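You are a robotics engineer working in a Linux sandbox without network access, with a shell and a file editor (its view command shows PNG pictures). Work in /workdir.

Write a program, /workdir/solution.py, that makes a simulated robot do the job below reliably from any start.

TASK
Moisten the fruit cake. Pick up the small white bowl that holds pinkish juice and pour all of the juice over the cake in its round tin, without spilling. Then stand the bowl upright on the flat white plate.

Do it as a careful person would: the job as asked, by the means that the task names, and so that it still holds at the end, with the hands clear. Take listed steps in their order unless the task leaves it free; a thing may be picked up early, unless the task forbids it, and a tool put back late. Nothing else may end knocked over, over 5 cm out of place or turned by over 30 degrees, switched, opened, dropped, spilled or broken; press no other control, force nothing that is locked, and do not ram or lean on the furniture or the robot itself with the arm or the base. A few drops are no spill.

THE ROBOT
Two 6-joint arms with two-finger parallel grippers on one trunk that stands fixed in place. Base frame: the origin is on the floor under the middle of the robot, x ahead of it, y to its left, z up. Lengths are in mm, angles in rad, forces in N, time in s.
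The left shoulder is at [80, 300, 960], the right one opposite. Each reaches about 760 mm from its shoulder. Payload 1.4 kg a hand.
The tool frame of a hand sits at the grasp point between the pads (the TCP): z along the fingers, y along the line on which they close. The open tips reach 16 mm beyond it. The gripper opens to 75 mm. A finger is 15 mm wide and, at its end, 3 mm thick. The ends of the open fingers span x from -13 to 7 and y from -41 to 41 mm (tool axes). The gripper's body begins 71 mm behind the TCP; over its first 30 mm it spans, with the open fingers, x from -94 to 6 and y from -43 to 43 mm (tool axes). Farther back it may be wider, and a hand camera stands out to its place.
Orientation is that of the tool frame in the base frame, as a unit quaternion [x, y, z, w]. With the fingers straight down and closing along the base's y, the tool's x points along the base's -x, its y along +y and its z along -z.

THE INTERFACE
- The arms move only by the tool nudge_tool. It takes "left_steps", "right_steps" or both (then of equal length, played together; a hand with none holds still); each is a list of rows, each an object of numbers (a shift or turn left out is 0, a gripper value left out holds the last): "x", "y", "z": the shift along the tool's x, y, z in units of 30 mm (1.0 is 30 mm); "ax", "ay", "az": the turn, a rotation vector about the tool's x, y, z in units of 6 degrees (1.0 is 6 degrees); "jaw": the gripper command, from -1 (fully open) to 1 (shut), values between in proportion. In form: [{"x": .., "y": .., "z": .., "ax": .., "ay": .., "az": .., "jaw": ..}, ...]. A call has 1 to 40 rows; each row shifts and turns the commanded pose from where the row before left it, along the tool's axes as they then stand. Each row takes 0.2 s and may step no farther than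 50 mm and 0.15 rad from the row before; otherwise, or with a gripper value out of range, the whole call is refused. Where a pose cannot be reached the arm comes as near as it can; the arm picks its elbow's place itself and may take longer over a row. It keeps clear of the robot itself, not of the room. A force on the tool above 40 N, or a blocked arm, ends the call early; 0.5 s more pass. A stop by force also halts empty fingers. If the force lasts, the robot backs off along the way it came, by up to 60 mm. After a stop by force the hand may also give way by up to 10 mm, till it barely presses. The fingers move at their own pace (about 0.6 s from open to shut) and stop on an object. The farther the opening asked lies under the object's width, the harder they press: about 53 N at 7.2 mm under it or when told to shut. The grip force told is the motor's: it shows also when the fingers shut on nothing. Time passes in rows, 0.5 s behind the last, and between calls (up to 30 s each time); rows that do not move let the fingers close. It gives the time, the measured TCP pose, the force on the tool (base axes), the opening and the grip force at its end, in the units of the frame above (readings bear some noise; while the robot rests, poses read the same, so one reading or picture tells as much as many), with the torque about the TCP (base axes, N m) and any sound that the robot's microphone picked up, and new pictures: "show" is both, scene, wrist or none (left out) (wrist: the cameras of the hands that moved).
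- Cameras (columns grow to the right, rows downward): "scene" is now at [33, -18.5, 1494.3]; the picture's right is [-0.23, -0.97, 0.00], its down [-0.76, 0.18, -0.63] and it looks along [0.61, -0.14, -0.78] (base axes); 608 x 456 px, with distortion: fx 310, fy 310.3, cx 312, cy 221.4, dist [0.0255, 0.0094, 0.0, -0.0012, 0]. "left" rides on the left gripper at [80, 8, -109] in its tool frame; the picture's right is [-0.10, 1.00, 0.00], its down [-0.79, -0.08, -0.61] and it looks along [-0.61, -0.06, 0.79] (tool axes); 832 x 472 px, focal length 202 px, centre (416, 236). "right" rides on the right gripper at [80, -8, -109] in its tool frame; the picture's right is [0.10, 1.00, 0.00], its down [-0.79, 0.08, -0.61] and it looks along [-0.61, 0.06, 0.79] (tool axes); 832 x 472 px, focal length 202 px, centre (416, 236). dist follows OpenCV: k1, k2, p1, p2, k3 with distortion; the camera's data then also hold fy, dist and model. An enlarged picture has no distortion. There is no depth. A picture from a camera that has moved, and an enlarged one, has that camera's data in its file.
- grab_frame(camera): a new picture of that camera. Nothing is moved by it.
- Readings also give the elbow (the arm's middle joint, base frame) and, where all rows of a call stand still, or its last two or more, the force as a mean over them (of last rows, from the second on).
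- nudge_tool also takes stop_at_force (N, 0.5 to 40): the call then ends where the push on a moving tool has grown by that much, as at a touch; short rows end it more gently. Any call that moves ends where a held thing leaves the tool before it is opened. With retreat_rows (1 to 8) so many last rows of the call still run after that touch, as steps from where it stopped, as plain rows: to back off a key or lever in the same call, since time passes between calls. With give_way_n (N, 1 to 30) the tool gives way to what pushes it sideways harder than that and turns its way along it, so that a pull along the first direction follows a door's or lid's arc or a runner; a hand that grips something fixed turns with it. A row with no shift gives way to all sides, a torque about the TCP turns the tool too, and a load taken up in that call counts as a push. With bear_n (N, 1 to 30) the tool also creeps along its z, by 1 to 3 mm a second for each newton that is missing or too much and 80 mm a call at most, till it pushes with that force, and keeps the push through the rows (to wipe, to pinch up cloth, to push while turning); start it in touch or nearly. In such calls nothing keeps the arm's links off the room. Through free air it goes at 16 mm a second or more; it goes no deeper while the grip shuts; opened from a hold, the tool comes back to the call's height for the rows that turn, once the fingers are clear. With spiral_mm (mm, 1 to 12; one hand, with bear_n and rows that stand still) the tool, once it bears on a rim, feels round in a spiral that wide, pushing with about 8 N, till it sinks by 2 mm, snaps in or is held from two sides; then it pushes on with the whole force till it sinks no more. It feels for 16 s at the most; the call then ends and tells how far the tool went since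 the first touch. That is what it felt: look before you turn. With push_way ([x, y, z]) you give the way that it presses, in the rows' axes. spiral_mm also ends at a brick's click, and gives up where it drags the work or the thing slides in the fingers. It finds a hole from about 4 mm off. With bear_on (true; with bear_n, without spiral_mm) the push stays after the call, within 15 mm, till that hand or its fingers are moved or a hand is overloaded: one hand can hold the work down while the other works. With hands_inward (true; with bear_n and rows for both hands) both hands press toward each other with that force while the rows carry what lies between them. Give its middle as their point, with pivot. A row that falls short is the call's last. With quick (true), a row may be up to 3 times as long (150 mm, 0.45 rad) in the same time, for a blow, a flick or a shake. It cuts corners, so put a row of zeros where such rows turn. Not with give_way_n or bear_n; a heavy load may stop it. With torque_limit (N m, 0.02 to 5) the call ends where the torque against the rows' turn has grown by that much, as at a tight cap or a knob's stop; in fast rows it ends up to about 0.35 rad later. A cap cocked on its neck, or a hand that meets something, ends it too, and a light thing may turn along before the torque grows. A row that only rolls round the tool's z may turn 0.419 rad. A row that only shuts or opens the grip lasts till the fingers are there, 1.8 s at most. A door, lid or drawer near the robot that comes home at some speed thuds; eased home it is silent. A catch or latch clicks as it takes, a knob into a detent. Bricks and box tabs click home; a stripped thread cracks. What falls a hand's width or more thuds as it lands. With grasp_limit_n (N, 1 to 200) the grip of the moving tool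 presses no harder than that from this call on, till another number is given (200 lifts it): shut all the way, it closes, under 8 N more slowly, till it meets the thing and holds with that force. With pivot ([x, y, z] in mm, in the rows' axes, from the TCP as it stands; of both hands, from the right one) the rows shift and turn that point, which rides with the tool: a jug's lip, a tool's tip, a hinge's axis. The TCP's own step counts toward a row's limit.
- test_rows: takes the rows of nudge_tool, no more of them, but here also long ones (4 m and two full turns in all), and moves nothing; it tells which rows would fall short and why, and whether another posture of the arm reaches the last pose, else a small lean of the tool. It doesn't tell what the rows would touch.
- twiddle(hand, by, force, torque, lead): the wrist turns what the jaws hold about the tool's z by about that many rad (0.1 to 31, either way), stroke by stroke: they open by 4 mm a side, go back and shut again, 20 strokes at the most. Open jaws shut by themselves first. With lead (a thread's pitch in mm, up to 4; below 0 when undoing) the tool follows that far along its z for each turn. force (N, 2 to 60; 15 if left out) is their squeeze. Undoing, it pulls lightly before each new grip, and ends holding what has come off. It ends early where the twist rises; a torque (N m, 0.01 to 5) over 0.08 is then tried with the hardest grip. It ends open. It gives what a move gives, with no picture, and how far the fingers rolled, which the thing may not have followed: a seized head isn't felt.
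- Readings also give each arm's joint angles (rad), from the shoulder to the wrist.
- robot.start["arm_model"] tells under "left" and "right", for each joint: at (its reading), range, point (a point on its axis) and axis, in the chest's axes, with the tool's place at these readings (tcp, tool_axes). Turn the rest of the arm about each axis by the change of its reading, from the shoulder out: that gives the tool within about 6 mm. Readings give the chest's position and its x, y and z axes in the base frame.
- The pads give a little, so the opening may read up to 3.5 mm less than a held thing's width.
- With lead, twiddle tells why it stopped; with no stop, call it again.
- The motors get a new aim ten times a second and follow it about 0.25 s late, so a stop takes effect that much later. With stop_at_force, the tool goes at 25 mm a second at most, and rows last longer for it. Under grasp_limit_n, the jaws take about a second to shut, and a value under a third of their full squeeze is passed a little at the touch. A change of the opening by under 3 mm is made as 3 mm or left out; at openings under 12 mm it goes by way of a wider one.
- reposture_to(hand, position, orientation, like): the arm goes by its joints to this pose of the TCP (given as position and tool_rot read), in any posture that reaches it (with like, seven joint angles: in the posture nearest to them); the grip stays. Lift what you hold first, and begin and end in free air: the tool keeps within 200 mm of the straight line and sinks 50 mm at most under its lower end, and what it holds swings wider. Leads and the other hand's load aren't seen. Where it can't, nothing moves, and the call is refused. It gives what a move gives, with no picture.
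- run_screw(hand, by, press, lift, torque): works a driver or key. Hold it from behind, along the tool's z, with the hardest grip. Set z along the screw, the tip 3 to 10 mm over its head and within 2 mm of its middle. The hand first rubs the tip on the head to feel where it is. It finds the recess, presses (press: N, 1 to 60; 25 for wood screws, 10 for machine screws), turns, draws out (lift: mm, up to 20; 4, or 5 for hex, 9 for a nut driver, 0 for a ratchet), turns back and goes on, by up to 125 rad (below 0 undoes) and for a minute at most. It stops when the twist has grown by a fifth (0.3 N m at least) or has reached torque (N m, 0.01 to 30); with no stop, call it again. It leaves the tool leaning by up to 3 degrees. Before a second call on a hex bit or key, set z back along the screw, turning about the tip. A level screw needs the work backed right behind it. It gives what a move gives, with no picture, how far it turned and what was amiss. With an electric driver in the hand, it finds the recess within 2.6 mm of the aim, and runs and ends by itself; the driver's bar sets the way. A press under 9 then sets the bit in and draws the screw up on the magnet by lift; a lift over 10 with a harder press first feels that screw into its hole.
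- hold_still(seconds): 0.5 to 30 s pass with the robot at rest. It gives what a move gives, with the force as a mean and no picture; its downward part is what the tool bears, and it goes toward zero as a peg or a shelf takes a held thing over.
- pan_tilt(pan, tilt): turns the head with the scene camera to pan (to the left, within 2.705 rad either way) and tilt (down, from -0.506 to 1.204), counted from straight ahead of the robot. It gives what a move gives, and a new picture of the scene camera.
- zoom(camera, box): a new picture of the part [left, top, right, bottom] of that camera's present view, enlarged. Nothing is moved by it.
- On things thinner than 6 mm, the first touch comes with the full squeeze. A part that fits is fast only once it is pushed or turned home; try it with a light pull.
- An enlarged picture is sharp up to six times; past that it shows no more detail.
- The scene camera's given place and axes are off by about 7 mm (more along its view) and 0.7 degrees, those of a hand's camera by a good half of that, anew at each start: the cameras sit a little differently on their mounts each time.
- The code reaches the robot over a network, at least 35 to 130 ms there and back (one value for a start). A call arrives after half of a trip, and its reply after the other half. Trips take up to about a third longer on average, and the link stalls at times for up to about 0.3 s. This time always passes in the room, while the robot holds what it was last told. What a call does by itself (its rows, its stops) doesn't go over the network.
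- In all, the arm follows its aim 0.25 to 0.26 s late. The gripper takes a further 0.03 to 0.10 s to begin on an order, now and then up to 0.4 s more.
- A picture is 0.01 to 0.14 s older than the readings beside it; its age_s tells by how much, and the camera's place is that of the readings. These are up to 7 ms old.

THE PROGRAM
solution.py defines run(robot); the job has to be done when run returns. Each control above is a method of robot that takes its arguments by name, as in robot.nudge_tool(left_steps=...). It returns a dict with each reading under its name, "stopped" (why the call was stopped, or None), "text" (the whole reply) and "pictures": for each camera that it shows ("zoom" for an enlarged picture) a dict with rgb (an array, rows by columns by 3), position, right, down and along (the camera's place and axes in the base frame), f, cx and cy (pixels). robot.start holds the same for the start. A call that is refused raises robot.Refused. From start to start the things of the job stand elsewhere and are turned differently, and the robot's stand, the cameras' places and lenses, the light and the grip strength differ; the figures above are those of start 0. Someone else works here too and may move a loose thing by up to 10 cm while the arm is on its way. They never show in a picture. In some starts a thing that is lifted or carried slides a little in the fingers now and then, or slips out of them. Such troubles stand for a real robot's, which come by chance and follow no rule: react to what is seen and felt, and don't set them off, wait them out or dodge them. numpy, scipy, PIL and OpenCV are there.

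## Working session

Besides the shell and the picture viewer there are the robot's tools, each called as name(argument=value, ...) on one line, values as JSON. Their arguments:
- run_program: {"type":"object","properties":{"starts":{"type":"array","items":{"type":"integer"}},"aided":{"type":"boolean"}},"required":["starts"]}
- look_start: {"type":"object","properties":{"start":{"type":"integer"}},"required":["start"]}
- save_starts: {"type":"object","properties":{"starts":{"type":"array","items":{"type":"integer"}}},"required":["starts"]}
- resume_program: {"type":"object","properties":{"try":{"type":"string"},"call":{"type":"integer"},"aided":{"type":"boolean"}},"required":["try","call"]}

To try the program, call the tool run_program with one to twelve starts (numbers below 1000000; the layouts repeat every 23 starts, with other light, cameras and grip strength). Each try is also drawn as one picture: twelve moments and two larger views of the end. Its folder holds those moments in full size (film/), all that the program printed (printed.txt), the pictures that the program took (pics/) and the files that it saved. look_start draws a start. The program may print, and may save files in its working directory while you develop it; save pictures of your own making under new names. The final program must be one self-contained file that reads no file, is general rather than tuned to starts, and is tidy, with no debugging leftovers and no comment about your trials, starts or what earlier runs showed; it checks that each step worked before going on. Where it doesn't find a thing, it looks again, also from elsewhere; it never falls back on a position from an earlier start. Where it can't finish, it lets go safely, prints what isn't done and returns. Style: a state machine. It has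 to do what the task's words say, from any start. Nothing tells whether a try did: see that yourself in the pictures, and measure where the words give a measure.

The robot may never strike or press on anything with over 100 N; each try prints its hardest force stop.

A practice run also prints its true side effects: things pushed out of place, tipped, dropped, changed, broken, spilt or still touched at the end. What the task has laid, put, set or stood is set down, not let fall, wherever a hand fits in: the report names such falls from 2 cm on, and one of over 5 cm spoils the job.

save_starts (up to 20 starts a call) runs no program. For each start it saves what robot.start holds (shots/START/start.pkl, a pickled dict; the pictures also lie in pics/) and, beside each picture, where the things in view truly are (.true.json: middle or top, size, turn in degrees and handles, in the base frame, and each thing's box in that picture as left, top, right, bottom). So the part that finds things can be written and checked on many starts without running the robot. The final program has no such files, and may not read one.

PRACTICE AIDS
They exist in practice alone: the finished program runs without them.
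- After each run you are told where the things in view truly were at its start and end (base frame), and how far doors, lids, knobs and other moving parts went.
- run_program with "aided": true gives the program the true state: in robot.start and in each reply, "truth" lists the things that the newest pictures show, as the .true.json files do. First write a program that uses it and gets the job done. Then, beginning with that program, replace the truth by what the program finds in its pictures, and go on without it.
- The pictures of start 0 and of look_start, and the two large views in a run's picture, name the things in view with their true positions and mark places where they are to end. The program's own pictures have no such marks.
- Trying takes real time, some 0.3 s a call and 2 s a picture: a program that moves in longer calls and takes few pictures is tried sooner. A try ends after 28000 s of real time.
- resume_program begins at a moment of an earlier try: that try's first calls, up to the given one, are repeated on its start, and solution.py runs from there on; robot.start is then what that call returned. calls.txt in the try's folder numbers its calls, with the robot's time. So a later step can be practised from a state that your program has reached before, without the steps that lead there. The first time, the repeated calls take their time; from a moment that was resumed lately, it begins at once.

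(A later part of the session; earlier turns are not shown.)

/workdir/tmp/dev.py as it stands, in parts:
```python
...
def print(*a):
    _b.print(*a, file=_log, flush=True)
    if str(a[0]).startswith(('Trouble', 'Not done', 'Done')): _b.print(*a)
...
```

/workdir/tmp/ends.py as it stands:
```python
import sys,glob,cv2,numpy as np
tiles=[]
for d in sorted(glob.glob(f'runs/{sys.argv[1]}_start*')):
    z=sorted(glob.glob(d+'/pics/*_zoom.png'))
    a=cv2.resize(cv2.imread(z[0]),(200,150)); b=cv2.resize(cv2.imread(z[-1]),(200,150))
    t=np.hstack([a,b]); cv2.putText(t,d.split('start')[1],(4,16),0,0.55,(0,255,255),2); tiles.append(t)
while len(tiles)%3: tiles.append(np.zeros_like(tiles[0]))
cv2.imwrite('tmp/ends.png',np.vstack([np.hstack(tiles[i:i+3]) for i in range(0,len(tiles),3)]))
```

View /workdir/tmp/ends.png

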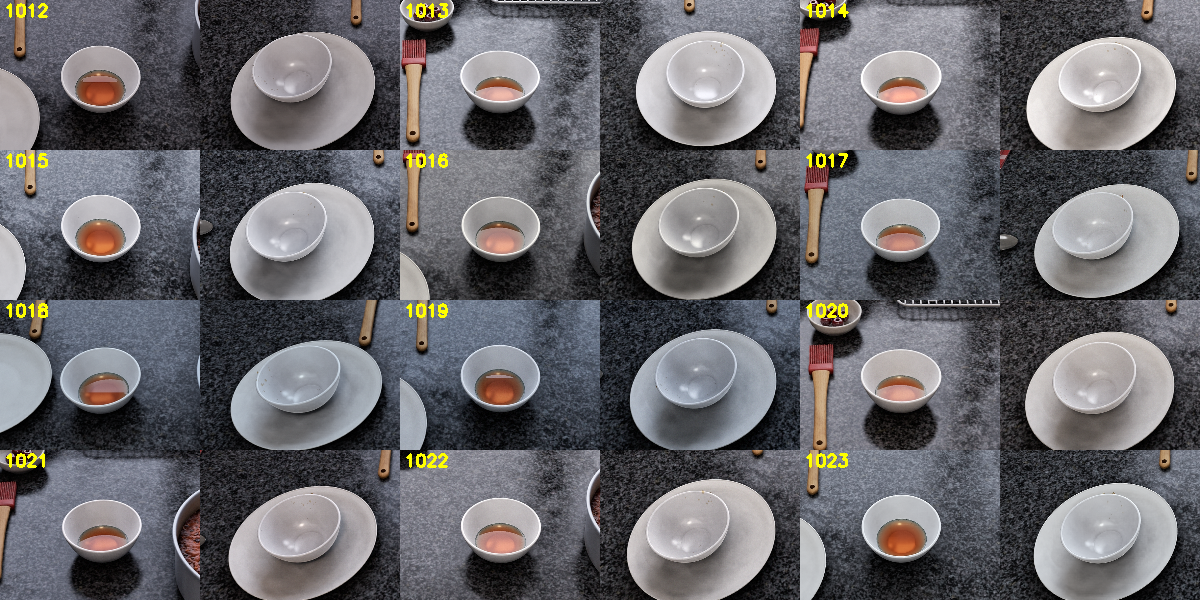

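run_program(starts=[1024,1025,1026,1027,1028,1029,1030,1031,1032,1033,1034,1035])

```text
start 1024: the program ran to its end; ended at 193 s after 82 calls; force stops 0; side effects: none; picture: runs/031_start1024/film.png
truly, at the start (base frame, mm): small bowl middle [662.0, 62.0, 925.0], turned -159.0 degrees; cake tin middle [598.0, -187.0, 937.0], turned -21.0 degrees; plate top [440.0, 134.0, 906.0], turned -8.0 degrees; side plate middle [440.0, 134.0, 910.0], turned -8.0 degrees; teaspoon middle [480.0, 499.0, 906.0], turned -90.0 degrees; fruit cake middle [598.0, -186.0, 930.0]; top drawer middle [582.0, 500.0, 779.0], slid to 0.0 (shut 0.0, open 475.0); right middle cupboard door middle [384.0, -249.0, 511.0], turned to 0.0 degrees (shut 0.0, open 108.0); second drawer middle [582.0, 500.0, 635.0], slid to 0.0 (shut 0.0, open 475.0); pastry brush middle [712.0, 205.0, 906.0], turned 4.0 degrees
truly, at the end (base frame, mm): small bowl middle [434.0, 133.0, 931.0], turned -129.0 degrees; cake tin middle [598.0, -187.0, 937.0], turned -21.0 degrees; plate top [440.0, 134.0, 906.0], turned -8.0 degrees; teaspoon middle [480.0, 499.0, 906.0], turned -90.0 degrees
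truly, parts that move: top drawer slides from 0 (shut) to 475 (open) mm: 0 at the start, 0 to 0 on the way, 0 at the end; right middle cupboard door turns from 0 (shut) to 108 (open) degrees: 0 at the start, 0 to 0 on the way, 0 at the end; second drawer slides from 0 (shut) to 475 (open) mm: 0 at the start, 0 to 0 on the way, 0 at the end; left middle cupboard door turns from 0 (shut) to 108 (open) degrees: 0 at the start, 0 to 0 on the way, 0 at the end
Done: the juice is on the cake and the bowl stands on the plate.

start 1025: the program ran to its end; ended at 137 s after 57 calls; force stops 0; side effects: none; picture: runs/031_start1025/film.png
truly, at the start (base frame, mm): small bowl middle [514.0, -5.0, 925.0], turned 172.0 degrees; cake tin middle [660.0, -225.0, 937.0], turned -84.0 degrees; plate top [454.0, 185.0, 906.0], turned 90.0 degrees; side plate middle [454.0, 185.0, 910.0], turned 90.0 degrees; teaspoon middle [480.0, 449.0, 906.0], turned -90.0 degrees; top drawer middle [582.0, 450.0, 779.0], slid to 0.0 (shut 0.0, open 475.0); fruit cake middle [661.0, -225.0, 930.0]; right middle cupboard door middle [384.0, -299.0, 511.0], turned to 0.0 degrees (shut 0.0, open 108.0); second drawer middle [582.0, 450.0, 635.0], slid to 0.0 (shut 0.0, open 475.0); pastry brush middle [712.0, 155.0, 906.0], turned 4.0 degrees
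truly, at the end (base frame, mm): small bowl middle [451.0, 187.0, 931.0], turned -179.0 degrees; cake tin middle [660.0, -225.0, 937.0], turned -84.0 degrees; plate top [454.0, 185.0, 906.0], turned 90.0 degrees; teaspoon middle [480.0, 449.0, 906.0], turned -90.0 degrees
truly, parts that move: top drawer slides from 0 (shut) to 475 (open) mm: 0 at the start, 0 to 0 on the way, 0 at the end; right middle cupboard door turns from 0 (shut) to 108 (open) degrees: 0 at the start, 0 to 0 on the way, 0 at the end; second drawer slides from 0 (shut) to 475 (open) mm: 0 at the start, 0 to 0 on the way, 0 at the end; left middle cupboard door turns from 0 (shut) to 108 (open) degrees: 0 at the start, 0 to 0 on the way, 0 at the end
Done: the juice is on the cake and the bowl stands on the plate.

start 1026: the program ran to its end; ended at 135 s after 53 calls; force stops 0; side effects: none; picture: runs/031_start1026/film.png
truly, at the start (base frame, mm): small bowl middle [747.0, 37.0, 925.0], turned -21.0 degrees; cake tin middle [587.0, -247.0, 937.0], turned -102.0 degrees; plate top [508.0, 228.0, 906.0], turned -176.0 degrees; side plate middle [508.0, 228.0, 910.0], turned -176.0 degrees; teaspoon middle [530.0, 449.0, 906.0], turned -90.0 degrees; fruit cake middle [588.0, -247.0, 930.0]; top drawer middle [632.0, 450.0, 779.0], slid to 0.0 (shut 0.0, open 475.0); right middle cupboard door middle [434.0, -299.0, 511.0], turned to 0.0 degrees (shut 0.0, open 108.0); second drawer middle [632.0, 450.0, 635.0], slid to 0.0 (shut 0.0, open 475.0)
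truly, at the end (base frame, mm): small bowl middle [510.0, 226.0, 931.0], turned -27.0 degrees; cake tin middle [587.0, -247.0, 937.0], turned -102.0 degrees; plate top [508.0, 228.0, 906.0], turned -176.0 degrees; teaspoon middle [530.0, 449.0, 906.0], turned -90.0 degrees
truly, parts that move: top drawer slides from 0 (shut) to 475 (open) mm: 0 at the start, 0 to 0 on the way, 0 at the end; right middle cupboard door turns from 0 (shut) to 108 (open) degrees: 0 at the start, 0 to 0 on the way, 0 at the end; second drawer slides from 0 (shut) to 475 (open) mm: 0 at the start, 0 to 0 on the way, 0 at the end
Done: the juice is on the cake and the bowl stands on the plate.

start 1027: the program ran to its end; ended at 311 s after 142 calls; force stops 0; side effects: none; picture: runs/031_start1027/film.png
truly, at the start (base frame, mm): small bowl middle [682.0, 58.0, 925.0], turned 28.0 degrees; cake tin middle [629.0, -195.0, 937.0], turned 180.0 degrees; plate top [530.0, 282.0, 906.0], turned -3.0 degrees; side plate middle [530.0, 282.0, 910.0], turned -3.0 degrees; fruit cake middle [629.0, -196.0, 930.0]; teaspoon middle [580.0, 499.0, 906.0], turned -90.0 degrees; right middle cupboard door middle [484.0, -249.0, 511.0], turned to 0.0 degrees (shut 0.0, open 108.0); top drawer middle [682.0, 500.0, 779.0], slid to 0.0 (shut 0.0, open 475.0)
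truly, at the end (base frame, mm): small bowl middle [538.0, 280.0, 931.0], turned 73.0 degrees; cake tin middle [629.0, -195.0, 937.0], turned 180.0 degrees; plate top [530.0, 282.0, 906.0], turned -3.0 degrees; teaspoon middle [580.0, 499.0, 906.0], turned -90.0 degrees
truly, parts that move: right middle cupboard door turns from 0 (shut) to 108 (open) degrees: 0 at the start, 0 to 0 on the way, 0 at the end; top drawer slides from 0 (shut) to 475 (open) mm: 0 at the start, 0 to 0 on the way, 0 at the end; left middle cupboard door turns from 0 (shut) to 108 (open) degrees: 0 at the start, 0 to 0 on the way, 0 at the end; second drawer slides from 0 (shut) to 475 (open) mm: 0 at the start, 0 to 0 on the way, 0 at the end
Done: the juice is on the cake and the bowl stands on the plate.

start 1028: the program ran to its end; ended at 272 s after 118 calls; force stops 0; side effects: none; picture: runs/031_start1028/film.png
truly, at the start (base frame, mm): small bowl middle [492.0, -52.0, 925.0], turned -175.0 degrees; cake tin middle [480.0, -285.0, 937.0], turned -13.0 degrees; plate top [432.0, 178.0, 906.0], turned -177.0 degrees; teaspoon middle [430.0, 399.0, 906.0], turned -90.0 degrees; side plate middle [432.0, 178.0, 910.0], turned -177.0 degrees; fruit cake middle [480.0, -284.0, 930.0]; top drawer middle [532.0, 400.0, 779.0], slid to 0.0 (shut 0.0, open 475.0); pastry brush middle [662.0, 105.0, 906.0], turned 4.0 degrees
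truly, at the end (base frame, mm): small bowl middle [428.0, 180.0, 931.0], turned -125.0 degrees; cake tin middle [480.0, -285.0, 937.0], turned -13.0 degrees; plate top [432.0, 178.0, 906.0], turned -177.0 degrees; teaspoon middle [430.0, 399.0, 906.0], turned -90.0 degrees; fruit cake middle [480.0, -284.0, 930.0]
truly, parts that move: top drawer slides from 0 (shut) to 475 (open) mm: 0 at the start, 0 to 0 on the way, 0 at the end; left middle cupboard door turns from 0 (shut) to 108 (open) degrees: 0 at the start, 0 to 0 on the way, 0 at the end; second drawer slides from 0 (shut) to 475 (open) mm: 0 at the start, 0 to 0 on the way, 0 at the end
Done: the juice is on the cake and the bowl stands on the plate.

start 1029: the program ran to its end; ended at 123 s after 50 calls; force stops 0; side effects: none; picture: runs/031_start1029/film.png
truly, at the start (base frame, mm): small bowl middle [491.0, -1.0, 925.0], turned 3.0 degrees; cake tin middle [491.0, -262.0, 937.0], turned 12.0 degrees; plate top [405.0, 198.0, 906.0], turned 166.0 degrees; side plate middle [405.0, 198.0, 910.0], turned 166.0 degrees; teaspoon middle [430.0, 449.0, 906.0], turned -90.0 degrees; fruit cake middle [491.0, -261.0, 930.0]; top drawer middle [532.0, 450.0, 779.0], slid to 0.0 (shut 0.0, open 475.0); pastry brush middle [662.0, 155.0, 906.0], turned 4.0 degrees
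truly, at the end (base frame, mm): small bowl middle [407.0, 207.0, 931.0], turned 24.0 degrees; cake tin middle [491.0, -262.0, 937.0], turned 12.0 degrees; plate top [405.0, 198.0, 906.0], turned 166.0 degrees; teaspoon middle [430.0, 449.0, 906.0], turned -90.0 degrees; fruit cake middle [491.0, -261.0, 930.0]
truly, parts that move: top drawer slides from 0 (shut) to 475 (open) mm: 0 at the start, 0 to 0 on the way, 0 at the end; left middle cupboard door turns from 0 (shut) to 108 (open) degrees: 0 at the start, 0 to 0 on the way, 0 at the end; second drawer slides from 0 (shut) to 475 (open) mm: 0 at the start, 0 to 0 on the way, 0 at the end
Done: the juice is on the cake and the bowl stands on the plate.

start 1030: the program ran to its end; ended at 122 s after 49 calls; force stops 0; side effects: none; picture: runs/031_start1030/film.png
truly, at the start (base frame, mm): small bowl middle [493.0, 9.0, 925.0], turned -95.0 degrees; cake tin middle [397.0, -273.0, 937.0], turned 87.0 degrees; plate top [396.0, 228.0, 906.0], turned 98.0 degrees; side plate middle [396.0, 228.0, 910.0], turned 98.0 degrees; teaspoon middle [430.0, 450.0, 906.0], turned -90.0 degrees; fruit cake middle [393.0, -274.0, 930.0]; top drawer middle [532.0, 450.0, 779.0], slid to 0.0 (shut 0.0, open 475.0); pastry brush middle [662.0, 155.0, 906.0], turned 4.0 degrees
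truly, at the end (base frame, mm): small bowl middle [397.0, 229.0, 931.0], turned -70.0 degrees; cake tin middle [397.0, -273.0, 937.0], turned 87.0 degrees; plate top [396.0, 228.0, 906.0], turned 98.0 degrees; teaspoon middle [430.0, 450.0, 906.0], turned -90.0 degrees; fruit cake middle [393.0, -274.0, 930.0]; side plate middle [396.0, 228.0, 910.0], turned 98.0 degrees; top drawer middle [532.0, 450.0, 779.0], slid to 0.0 (shut 0.0, open 475.0)
truly, parts that move: top drawer slides from 0 (shut) to 475 (open) mm: 0 at the start, 0 to 0 on the way, 0 at the end; second drawer slides from 0 (shut) to 475 (open) mm: 0 at the start, 0 to 0 on the way, 0 at the end
Done: the juice is on the cake and the bowl stands on the plate.

start 1031: the program ran to its end; ended at 128 s after 52 calls; force stops 0; side effects: none; picture: runs/031_start1031/film.png
truly, at the start (base frame, mm): small bowl middle [637.0, 58.0, 925.0], turned 6.0 degrees; cake tin middle [594.0, -201.0, 937.0], turned -118.0 degrees; plate top [398.0, 183.0, 906.0], turned 152.0 degrees; side plate middle [398.0, 183.0, 910.0], turned 152.0 degrees; teaspoon middle [430.0, 449.0, 906.0], turned -90.0 degrees; top drawer middle [532.0, 450.0, 779.0], slid to 0.0 (shut 0.0, open 475.0); pastry brush middle [662.0, 155.0, 906.0], turned 4.0 degrees; fruit cake middle [595.0, -201.0, 930.0]
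truly, at the end (base frame, mm): small bowl middle [401.0, 184.0, 931.0], turned 38.0 degrees; cake tin middle [594.0, -201.0, 937.0], turned -118.0 degrees; plate top [398.0, 183.0, 906.0], turned 152.0 degrees; teaspoon middle [430.0, 449.0, 906.0], turned -90.0 degrees
truly, parts that move: top drawer slides from 0 (shut) to 475 (open) mm: 0 at the start, 0 to 0 on the way, 0 at the end; second drawer slides from 0 (shut) to 475 (open) mm: 0 at the start, 0 to 0 on the way, 0 at the end
Done: the juice is on the cake and the bowl stands on the plate.

start 1032: the program ran to its end; ended at 144 s after 57 calls; force stops 0; side effects: none; picture: runs/031_start1032/film.png
truly, at the start (base frame, mm): small bowl middle [725.0, 22.0, 925.0], turned 85.0 degrees; cake tin middle [504.0, -197.0, 937.0], turned 84.0 degrees; plate top [486.0, 210.0, 906.0], turned -98.0 degrees; side plate middle [486.0, 210.0, 910.0], turned -98.0 degrees; teaspoon middle [530.0, 449.0, 906.0], turned -90.0 degrees; fruit cake middle [503.0, -197.0, 930.0]; top drawer middle [632.0, 450.0, 779.0], slid to 0.0 (shut 0.0, open 475.0); right middle cupboard door middle [434.0, -299.0, 511.0], turned to 0.0 degrees (shut 0.0, open 108.0); second drawer middle [632.0, 450.0, 635.0], slid to 0.0 (shut 0.0, open 475.0)
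truly, at the end (base frame, mm): small bowl middle [487.0, 213.0, 931.0], turned 119.0 degrees; cake tin middle [504.0, -197.0, 937.0], turned 84.0 degrees; plate top [486.0, 210.0, 906.0], turned -98.0 degrees; teaspoon middle [530.0, 449.0, 906.0], turned -90.0 degrees
truly, parts that move: top drawer slides from 0 (shut) to 475 (open) mm: 0 at the start, 0 to 0 on the way, 0 at the end; right middle cupboard door turns from 0 (shut) to 108 (open) degrees: 0 at the start, 0 to 0 on the way, 0 at the end; second drawer slides from 0 (shut) to 475 (open) mm: 0 at the start, 0 to 0 on the way, 0 at the end
Done: the juice is on the cake and the bowl stands on the plate.

start 1033: the program ran to its end; ended at 131 s after 58 calls; force stops 0; side effects: none; picture: runs/031_start1033/film.png
truly, at the start (base frame, mm): small bowl middle [530.0, 20.0, 925.0], turned -90.0 degrees; cake tin middle [497.0, -186.0, 937.0], turned -82.0 degrees; plate top [450.0, 200.0, 906.0], turned -90.0 degrees; side plate middle [450.0, 200.0, 910.0], turned -90.0 degrees; teaspoon middle [430.0, 449.0, 906.0], turned -90.0 degrees; top drawer middle [532.0, 450.0, 779.0], slid to 0.0 (shut 0.0, open 475.0); fruit cake middle [498.0, -186.0, 930.0]; pastry brush middle [662.0, 155.0, 906.0], turned 4.0 degrees
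truly, at the end (base frame, mm): small bowl middle [445.0, 203.0, 931.0], turned -51.0 degrees; cake tin middle [497.0, -186.0, 937.0], turned -82.0 degrees; plate top [450.0, 200.0, 906.0], turned -90.0 degrees; teaspoon middle [430.0, 449.0, 906.0], turned -90.0 degrees
truly, parts that move: top drawer slides from 0 (shut) to 475 (open) mm: 0 at the start, 0 to 0 on the way, 0 at the end; second drawer slides from 0 (shut) to 475 (open) mm: 0 at the start, 0 to 0 on the way, 0 at the end
Done: the juice is on the cake and the bowl stands on the plate.

start 1034: the program ran to its end; ended at 135 s after 59 calls; force stops 0; side effects: none; picture: runs/031_start1034/film.png
truly, at the start (base frame, mm): small bowl middle [645.0, 17.0, 925.0], turned 43.0 degrees; cake tin middle [497.0, -258.0, 937.0], turned 86.0 degrees; plate top [427.0, 242.0, 906.0], turned -175.0 degrees; side plate middle [427.0, 242.0, 910.0], turned -175.0 degrees; teaspoon middle [430.0, 449.0, 906.0], turned -90.0 degrees; fruit cake middle [496.0, -258.0, 930.0]; top drawer middle [532.0, 450.0, 779.0], slid to 0.0 (shut 0.0, open 475.0); pastry brush middle [662.0, 155.0, 906.0], turned 4.0 degrees
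truly, at the end (base frame, mm): small bowl middle [428.0, 250.0, 931.0], turned 74.0 degrees; cake tin middle [497.0, -258.0, 937.0], turned 86.0 degrees; plate top [427.0, 242.0, 906.0], turned -175.0 degrees; teaspoon middle [430.0, 449.0, 906.0], turned -90.0 degrees; fruit cake middle [496.0, -258.0, 930.0]
truly, parts that move: top drawer slides from 0 (shut) to 475 (open) mm: 0 at the start, 0 to 0 on the way, 0 at the end; second drawer slides from 0 (shut) to 475 (open) mm: 0 at the start, 0 to 0 on the way, 0 at the end
Done: the juice is on the cake and the bowl stands on the plate.

start 1035: the program ran to its end; ended at 175 s after 75 calls; force stops 0; side effects: none; picture: runs/031_start1035/film.png
truly, at the start (base frame, mm): small bowl middle [483.0, -22.0, 925.0], turned -94.0 degrees; cake tin middle [567.0, -279.0, 937.0], turned -58.0 degrees; plate top [427.0, 159.0, 906.0], turned 174.0 degrees; teaspoon middle [430.0, 399.0, 906.0], turned -90.0 degrees; side plate middle [427.0, 159.0, 910.0], turned 174.0 degrees; top drawer middle [532.0, 400.0, 779.0], slid to 0.0 (shut 0.0, open 475.0); fruit cake middle [568.0, -278.0, 930.0]; pastry brush middle [662.0, 105.0, 906.0], turned 4.0 degrees
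truly, at the end (base frame, mm): small bowl middle [431.0, 163.0, 931.0], turned -100.0 degrees; cake tin middle [567.0, -279.0, 937.0], turned -58.0 degrees; plate top [427.0, 159.0, 906.0], turned 174.0 degrees; teaspoon middle [430.0, 399.0, 906.0], turned -90.0 degrees
truly, parts that move: top drawer slides from 0 (shut) to 475 (open) mm: 0 at the start, 0 to 0 on the way, 0 at the end; second drawer slides from 0 (shut) to 475 (open) mm: 0 at the start, 0 to 0 on the way, 0 at the end
Done: the juice is on the cake and the bowl stands on the plate.
```

```bash
cd /workdir && python3 tmp/ends.py 031; for d in runs/030_* runs/031_*; do echo "$(basename $d) head-looks $(grep -c pan_tilt $d/calls.txt) reposture $(grep -c reposture $d/calls.txt) pours $(grep -c hold_still $d/calls.txt) $(cmp -s $d/solution.py solution.py && echo same) $(grep -c Trouble $d/printed.txt)"; done; ls runs/031_start1028/pics | grep png | tr '\n' ' '
```

```text
030_start1012 head-looks 3 reposture 0 pours 1 same 0
030_start1013 head-looks 3 reposture 0 pours 1 same 0
030_start1014 head-looks 3 reposture 0 pours 1 same 0
030_start1015 head-looks 3 reposture 0 pours 1 same 0
030_start1016 head-looks 4 reposture 0 pours 1 same 0
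030_start1017 head-looks 3 reposture 0 pours 1 same 0
030_start1018 head-looks 3 reposture 0 pours 1 same 0
030_start1019 head-looks 3 reposture 0 pours 1 same 0
030_start1020 head-looks 3 reposture 0 pours 1 same 0
030_start1021 head-looks 3 reposture 0 pours 1 same 0
030_start1022 head-looks 3 reposture 0 pours 1 same 0
030_start1023 head-looks 3 reposture 0 pours 1 same 0
031_start1024 head-looks 4 reposture 0 pours 1 same 0
031_start1025 head-looks 3 reposture 0 pours 1 same 0
031_start1026 head-looks 3 reposture 0 pours 1 same 0
031_start1027 head-looks 5 reposture 0 pours 1 same 0
031_start1028 head-looks 5 reposture 0 pours 1 same 0
031_start1029 head-looks 3 reposture 0 pours 1 same 0
031_start1030 head-looks 3 reposture 0 pours 1 same 0
031_start1031 head-looks 3 reposture 0 pours 1 same 0
031_start1032 head-looks 3 reposture 0 pours 1 same 0
031_start1033 head-looks 3 reposture 0 pours 1 same 0
031_start1034 head-looks 3 reposture 0 pours 1 same 0
031_start1035 head-looks 3 reposture 0 pours 1 same 0
000_left.png 000_right.png 000_scene.png 004_left.png 008_right.png 009_scene.png 010_zoom.png 013_right.png 015_right.png 053_scene.png 054_zoom.png 057_right.png 059_right.png 072_right.png 080_scene.png 083_zoom.png 103_scene.png 104_zoom.png 106_right.png 110_right.png 123_right.png 128_right.png 146_scene.png 147_zoom.png 
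```

View /workdir/tmp/ends.png

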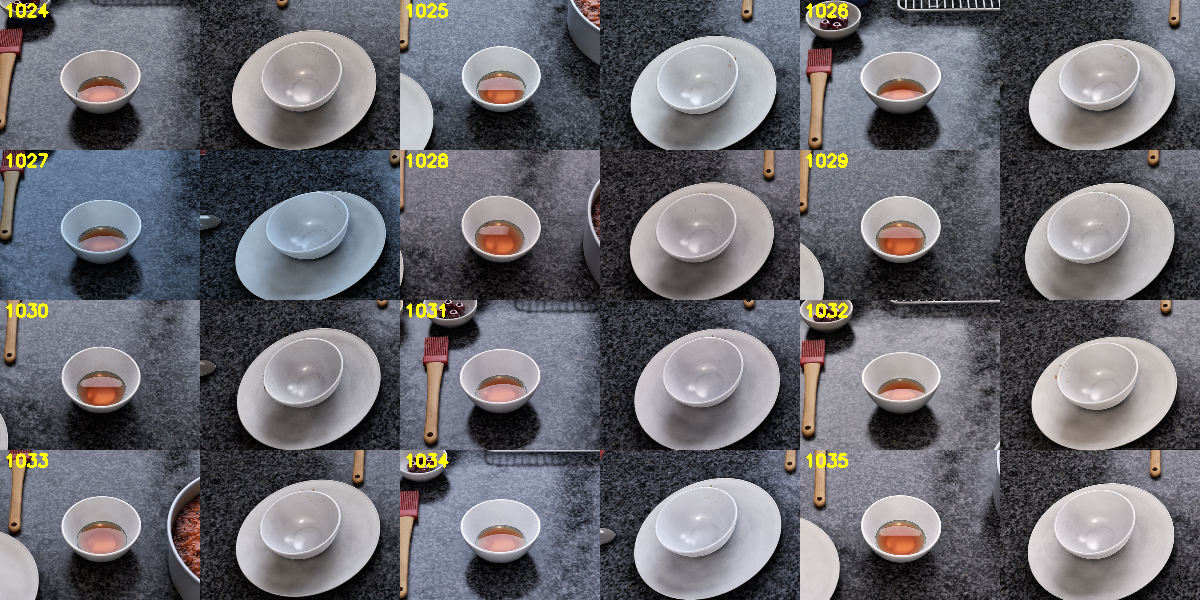

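View /workdir/runs/031_start1028/film.png

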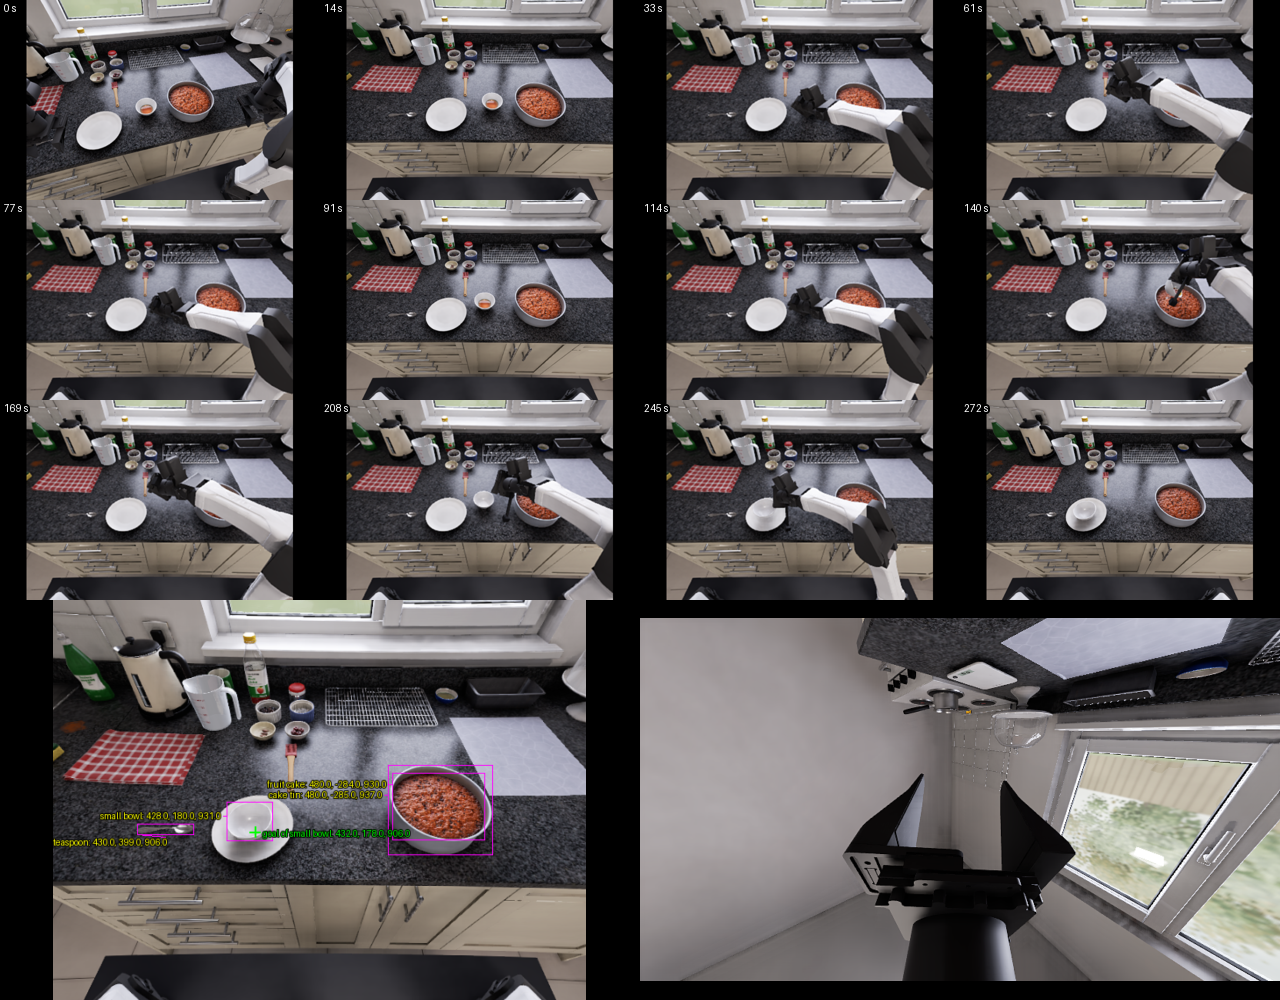

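```bash
cd /workdir && python3 - <<'E'
import glob,cv2,numpy as np
rows=[]
for d in sorted(glob.glob('runs/03[01]_start*')):
    n=len(open(d+'/calls.txt').readlines())
    if n>65:
        t=[cv2.resize(cv2.imread(z),(200,150)) for z in sorted(glob.glob(d+'/pics/*_zoom.png'))]
        t+= [np.zeros_like(t[0])]*(6-len(t)); r=np.hstack(t[:6]); cv2.putText(r,d[-4:],(4,16),0,.55,(0,255,255),2); rows.append(r)
cv2.imwrite('tmp/o.png',np.vstack(rows)); print(len(rows))
E
cmp solution.py runs/031_start1035/solution.py && echo "final file = tested file"
```

```text
7
final file = tested file
```

View /workdir/tmp/o.png

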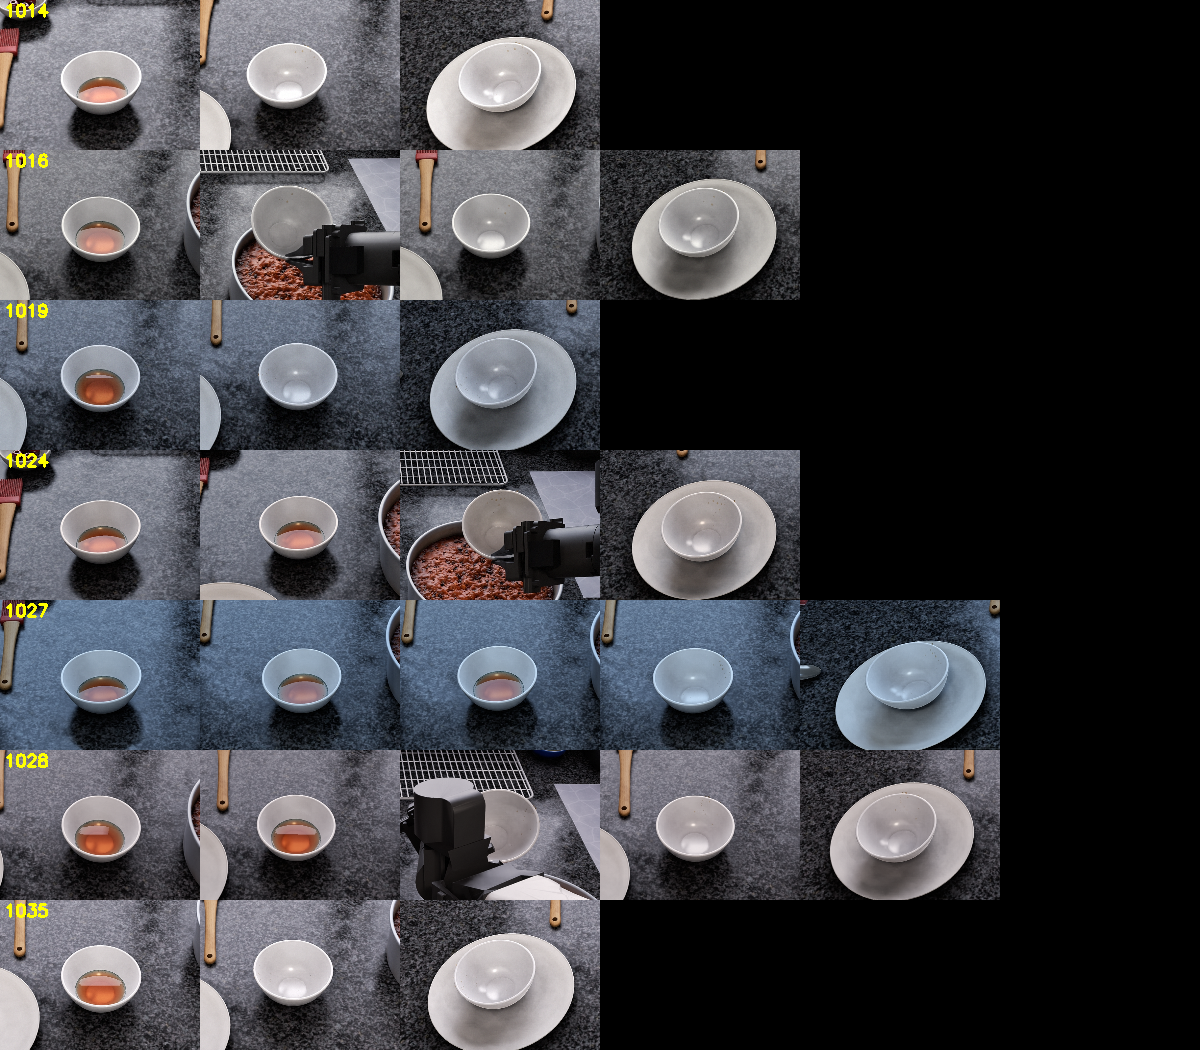

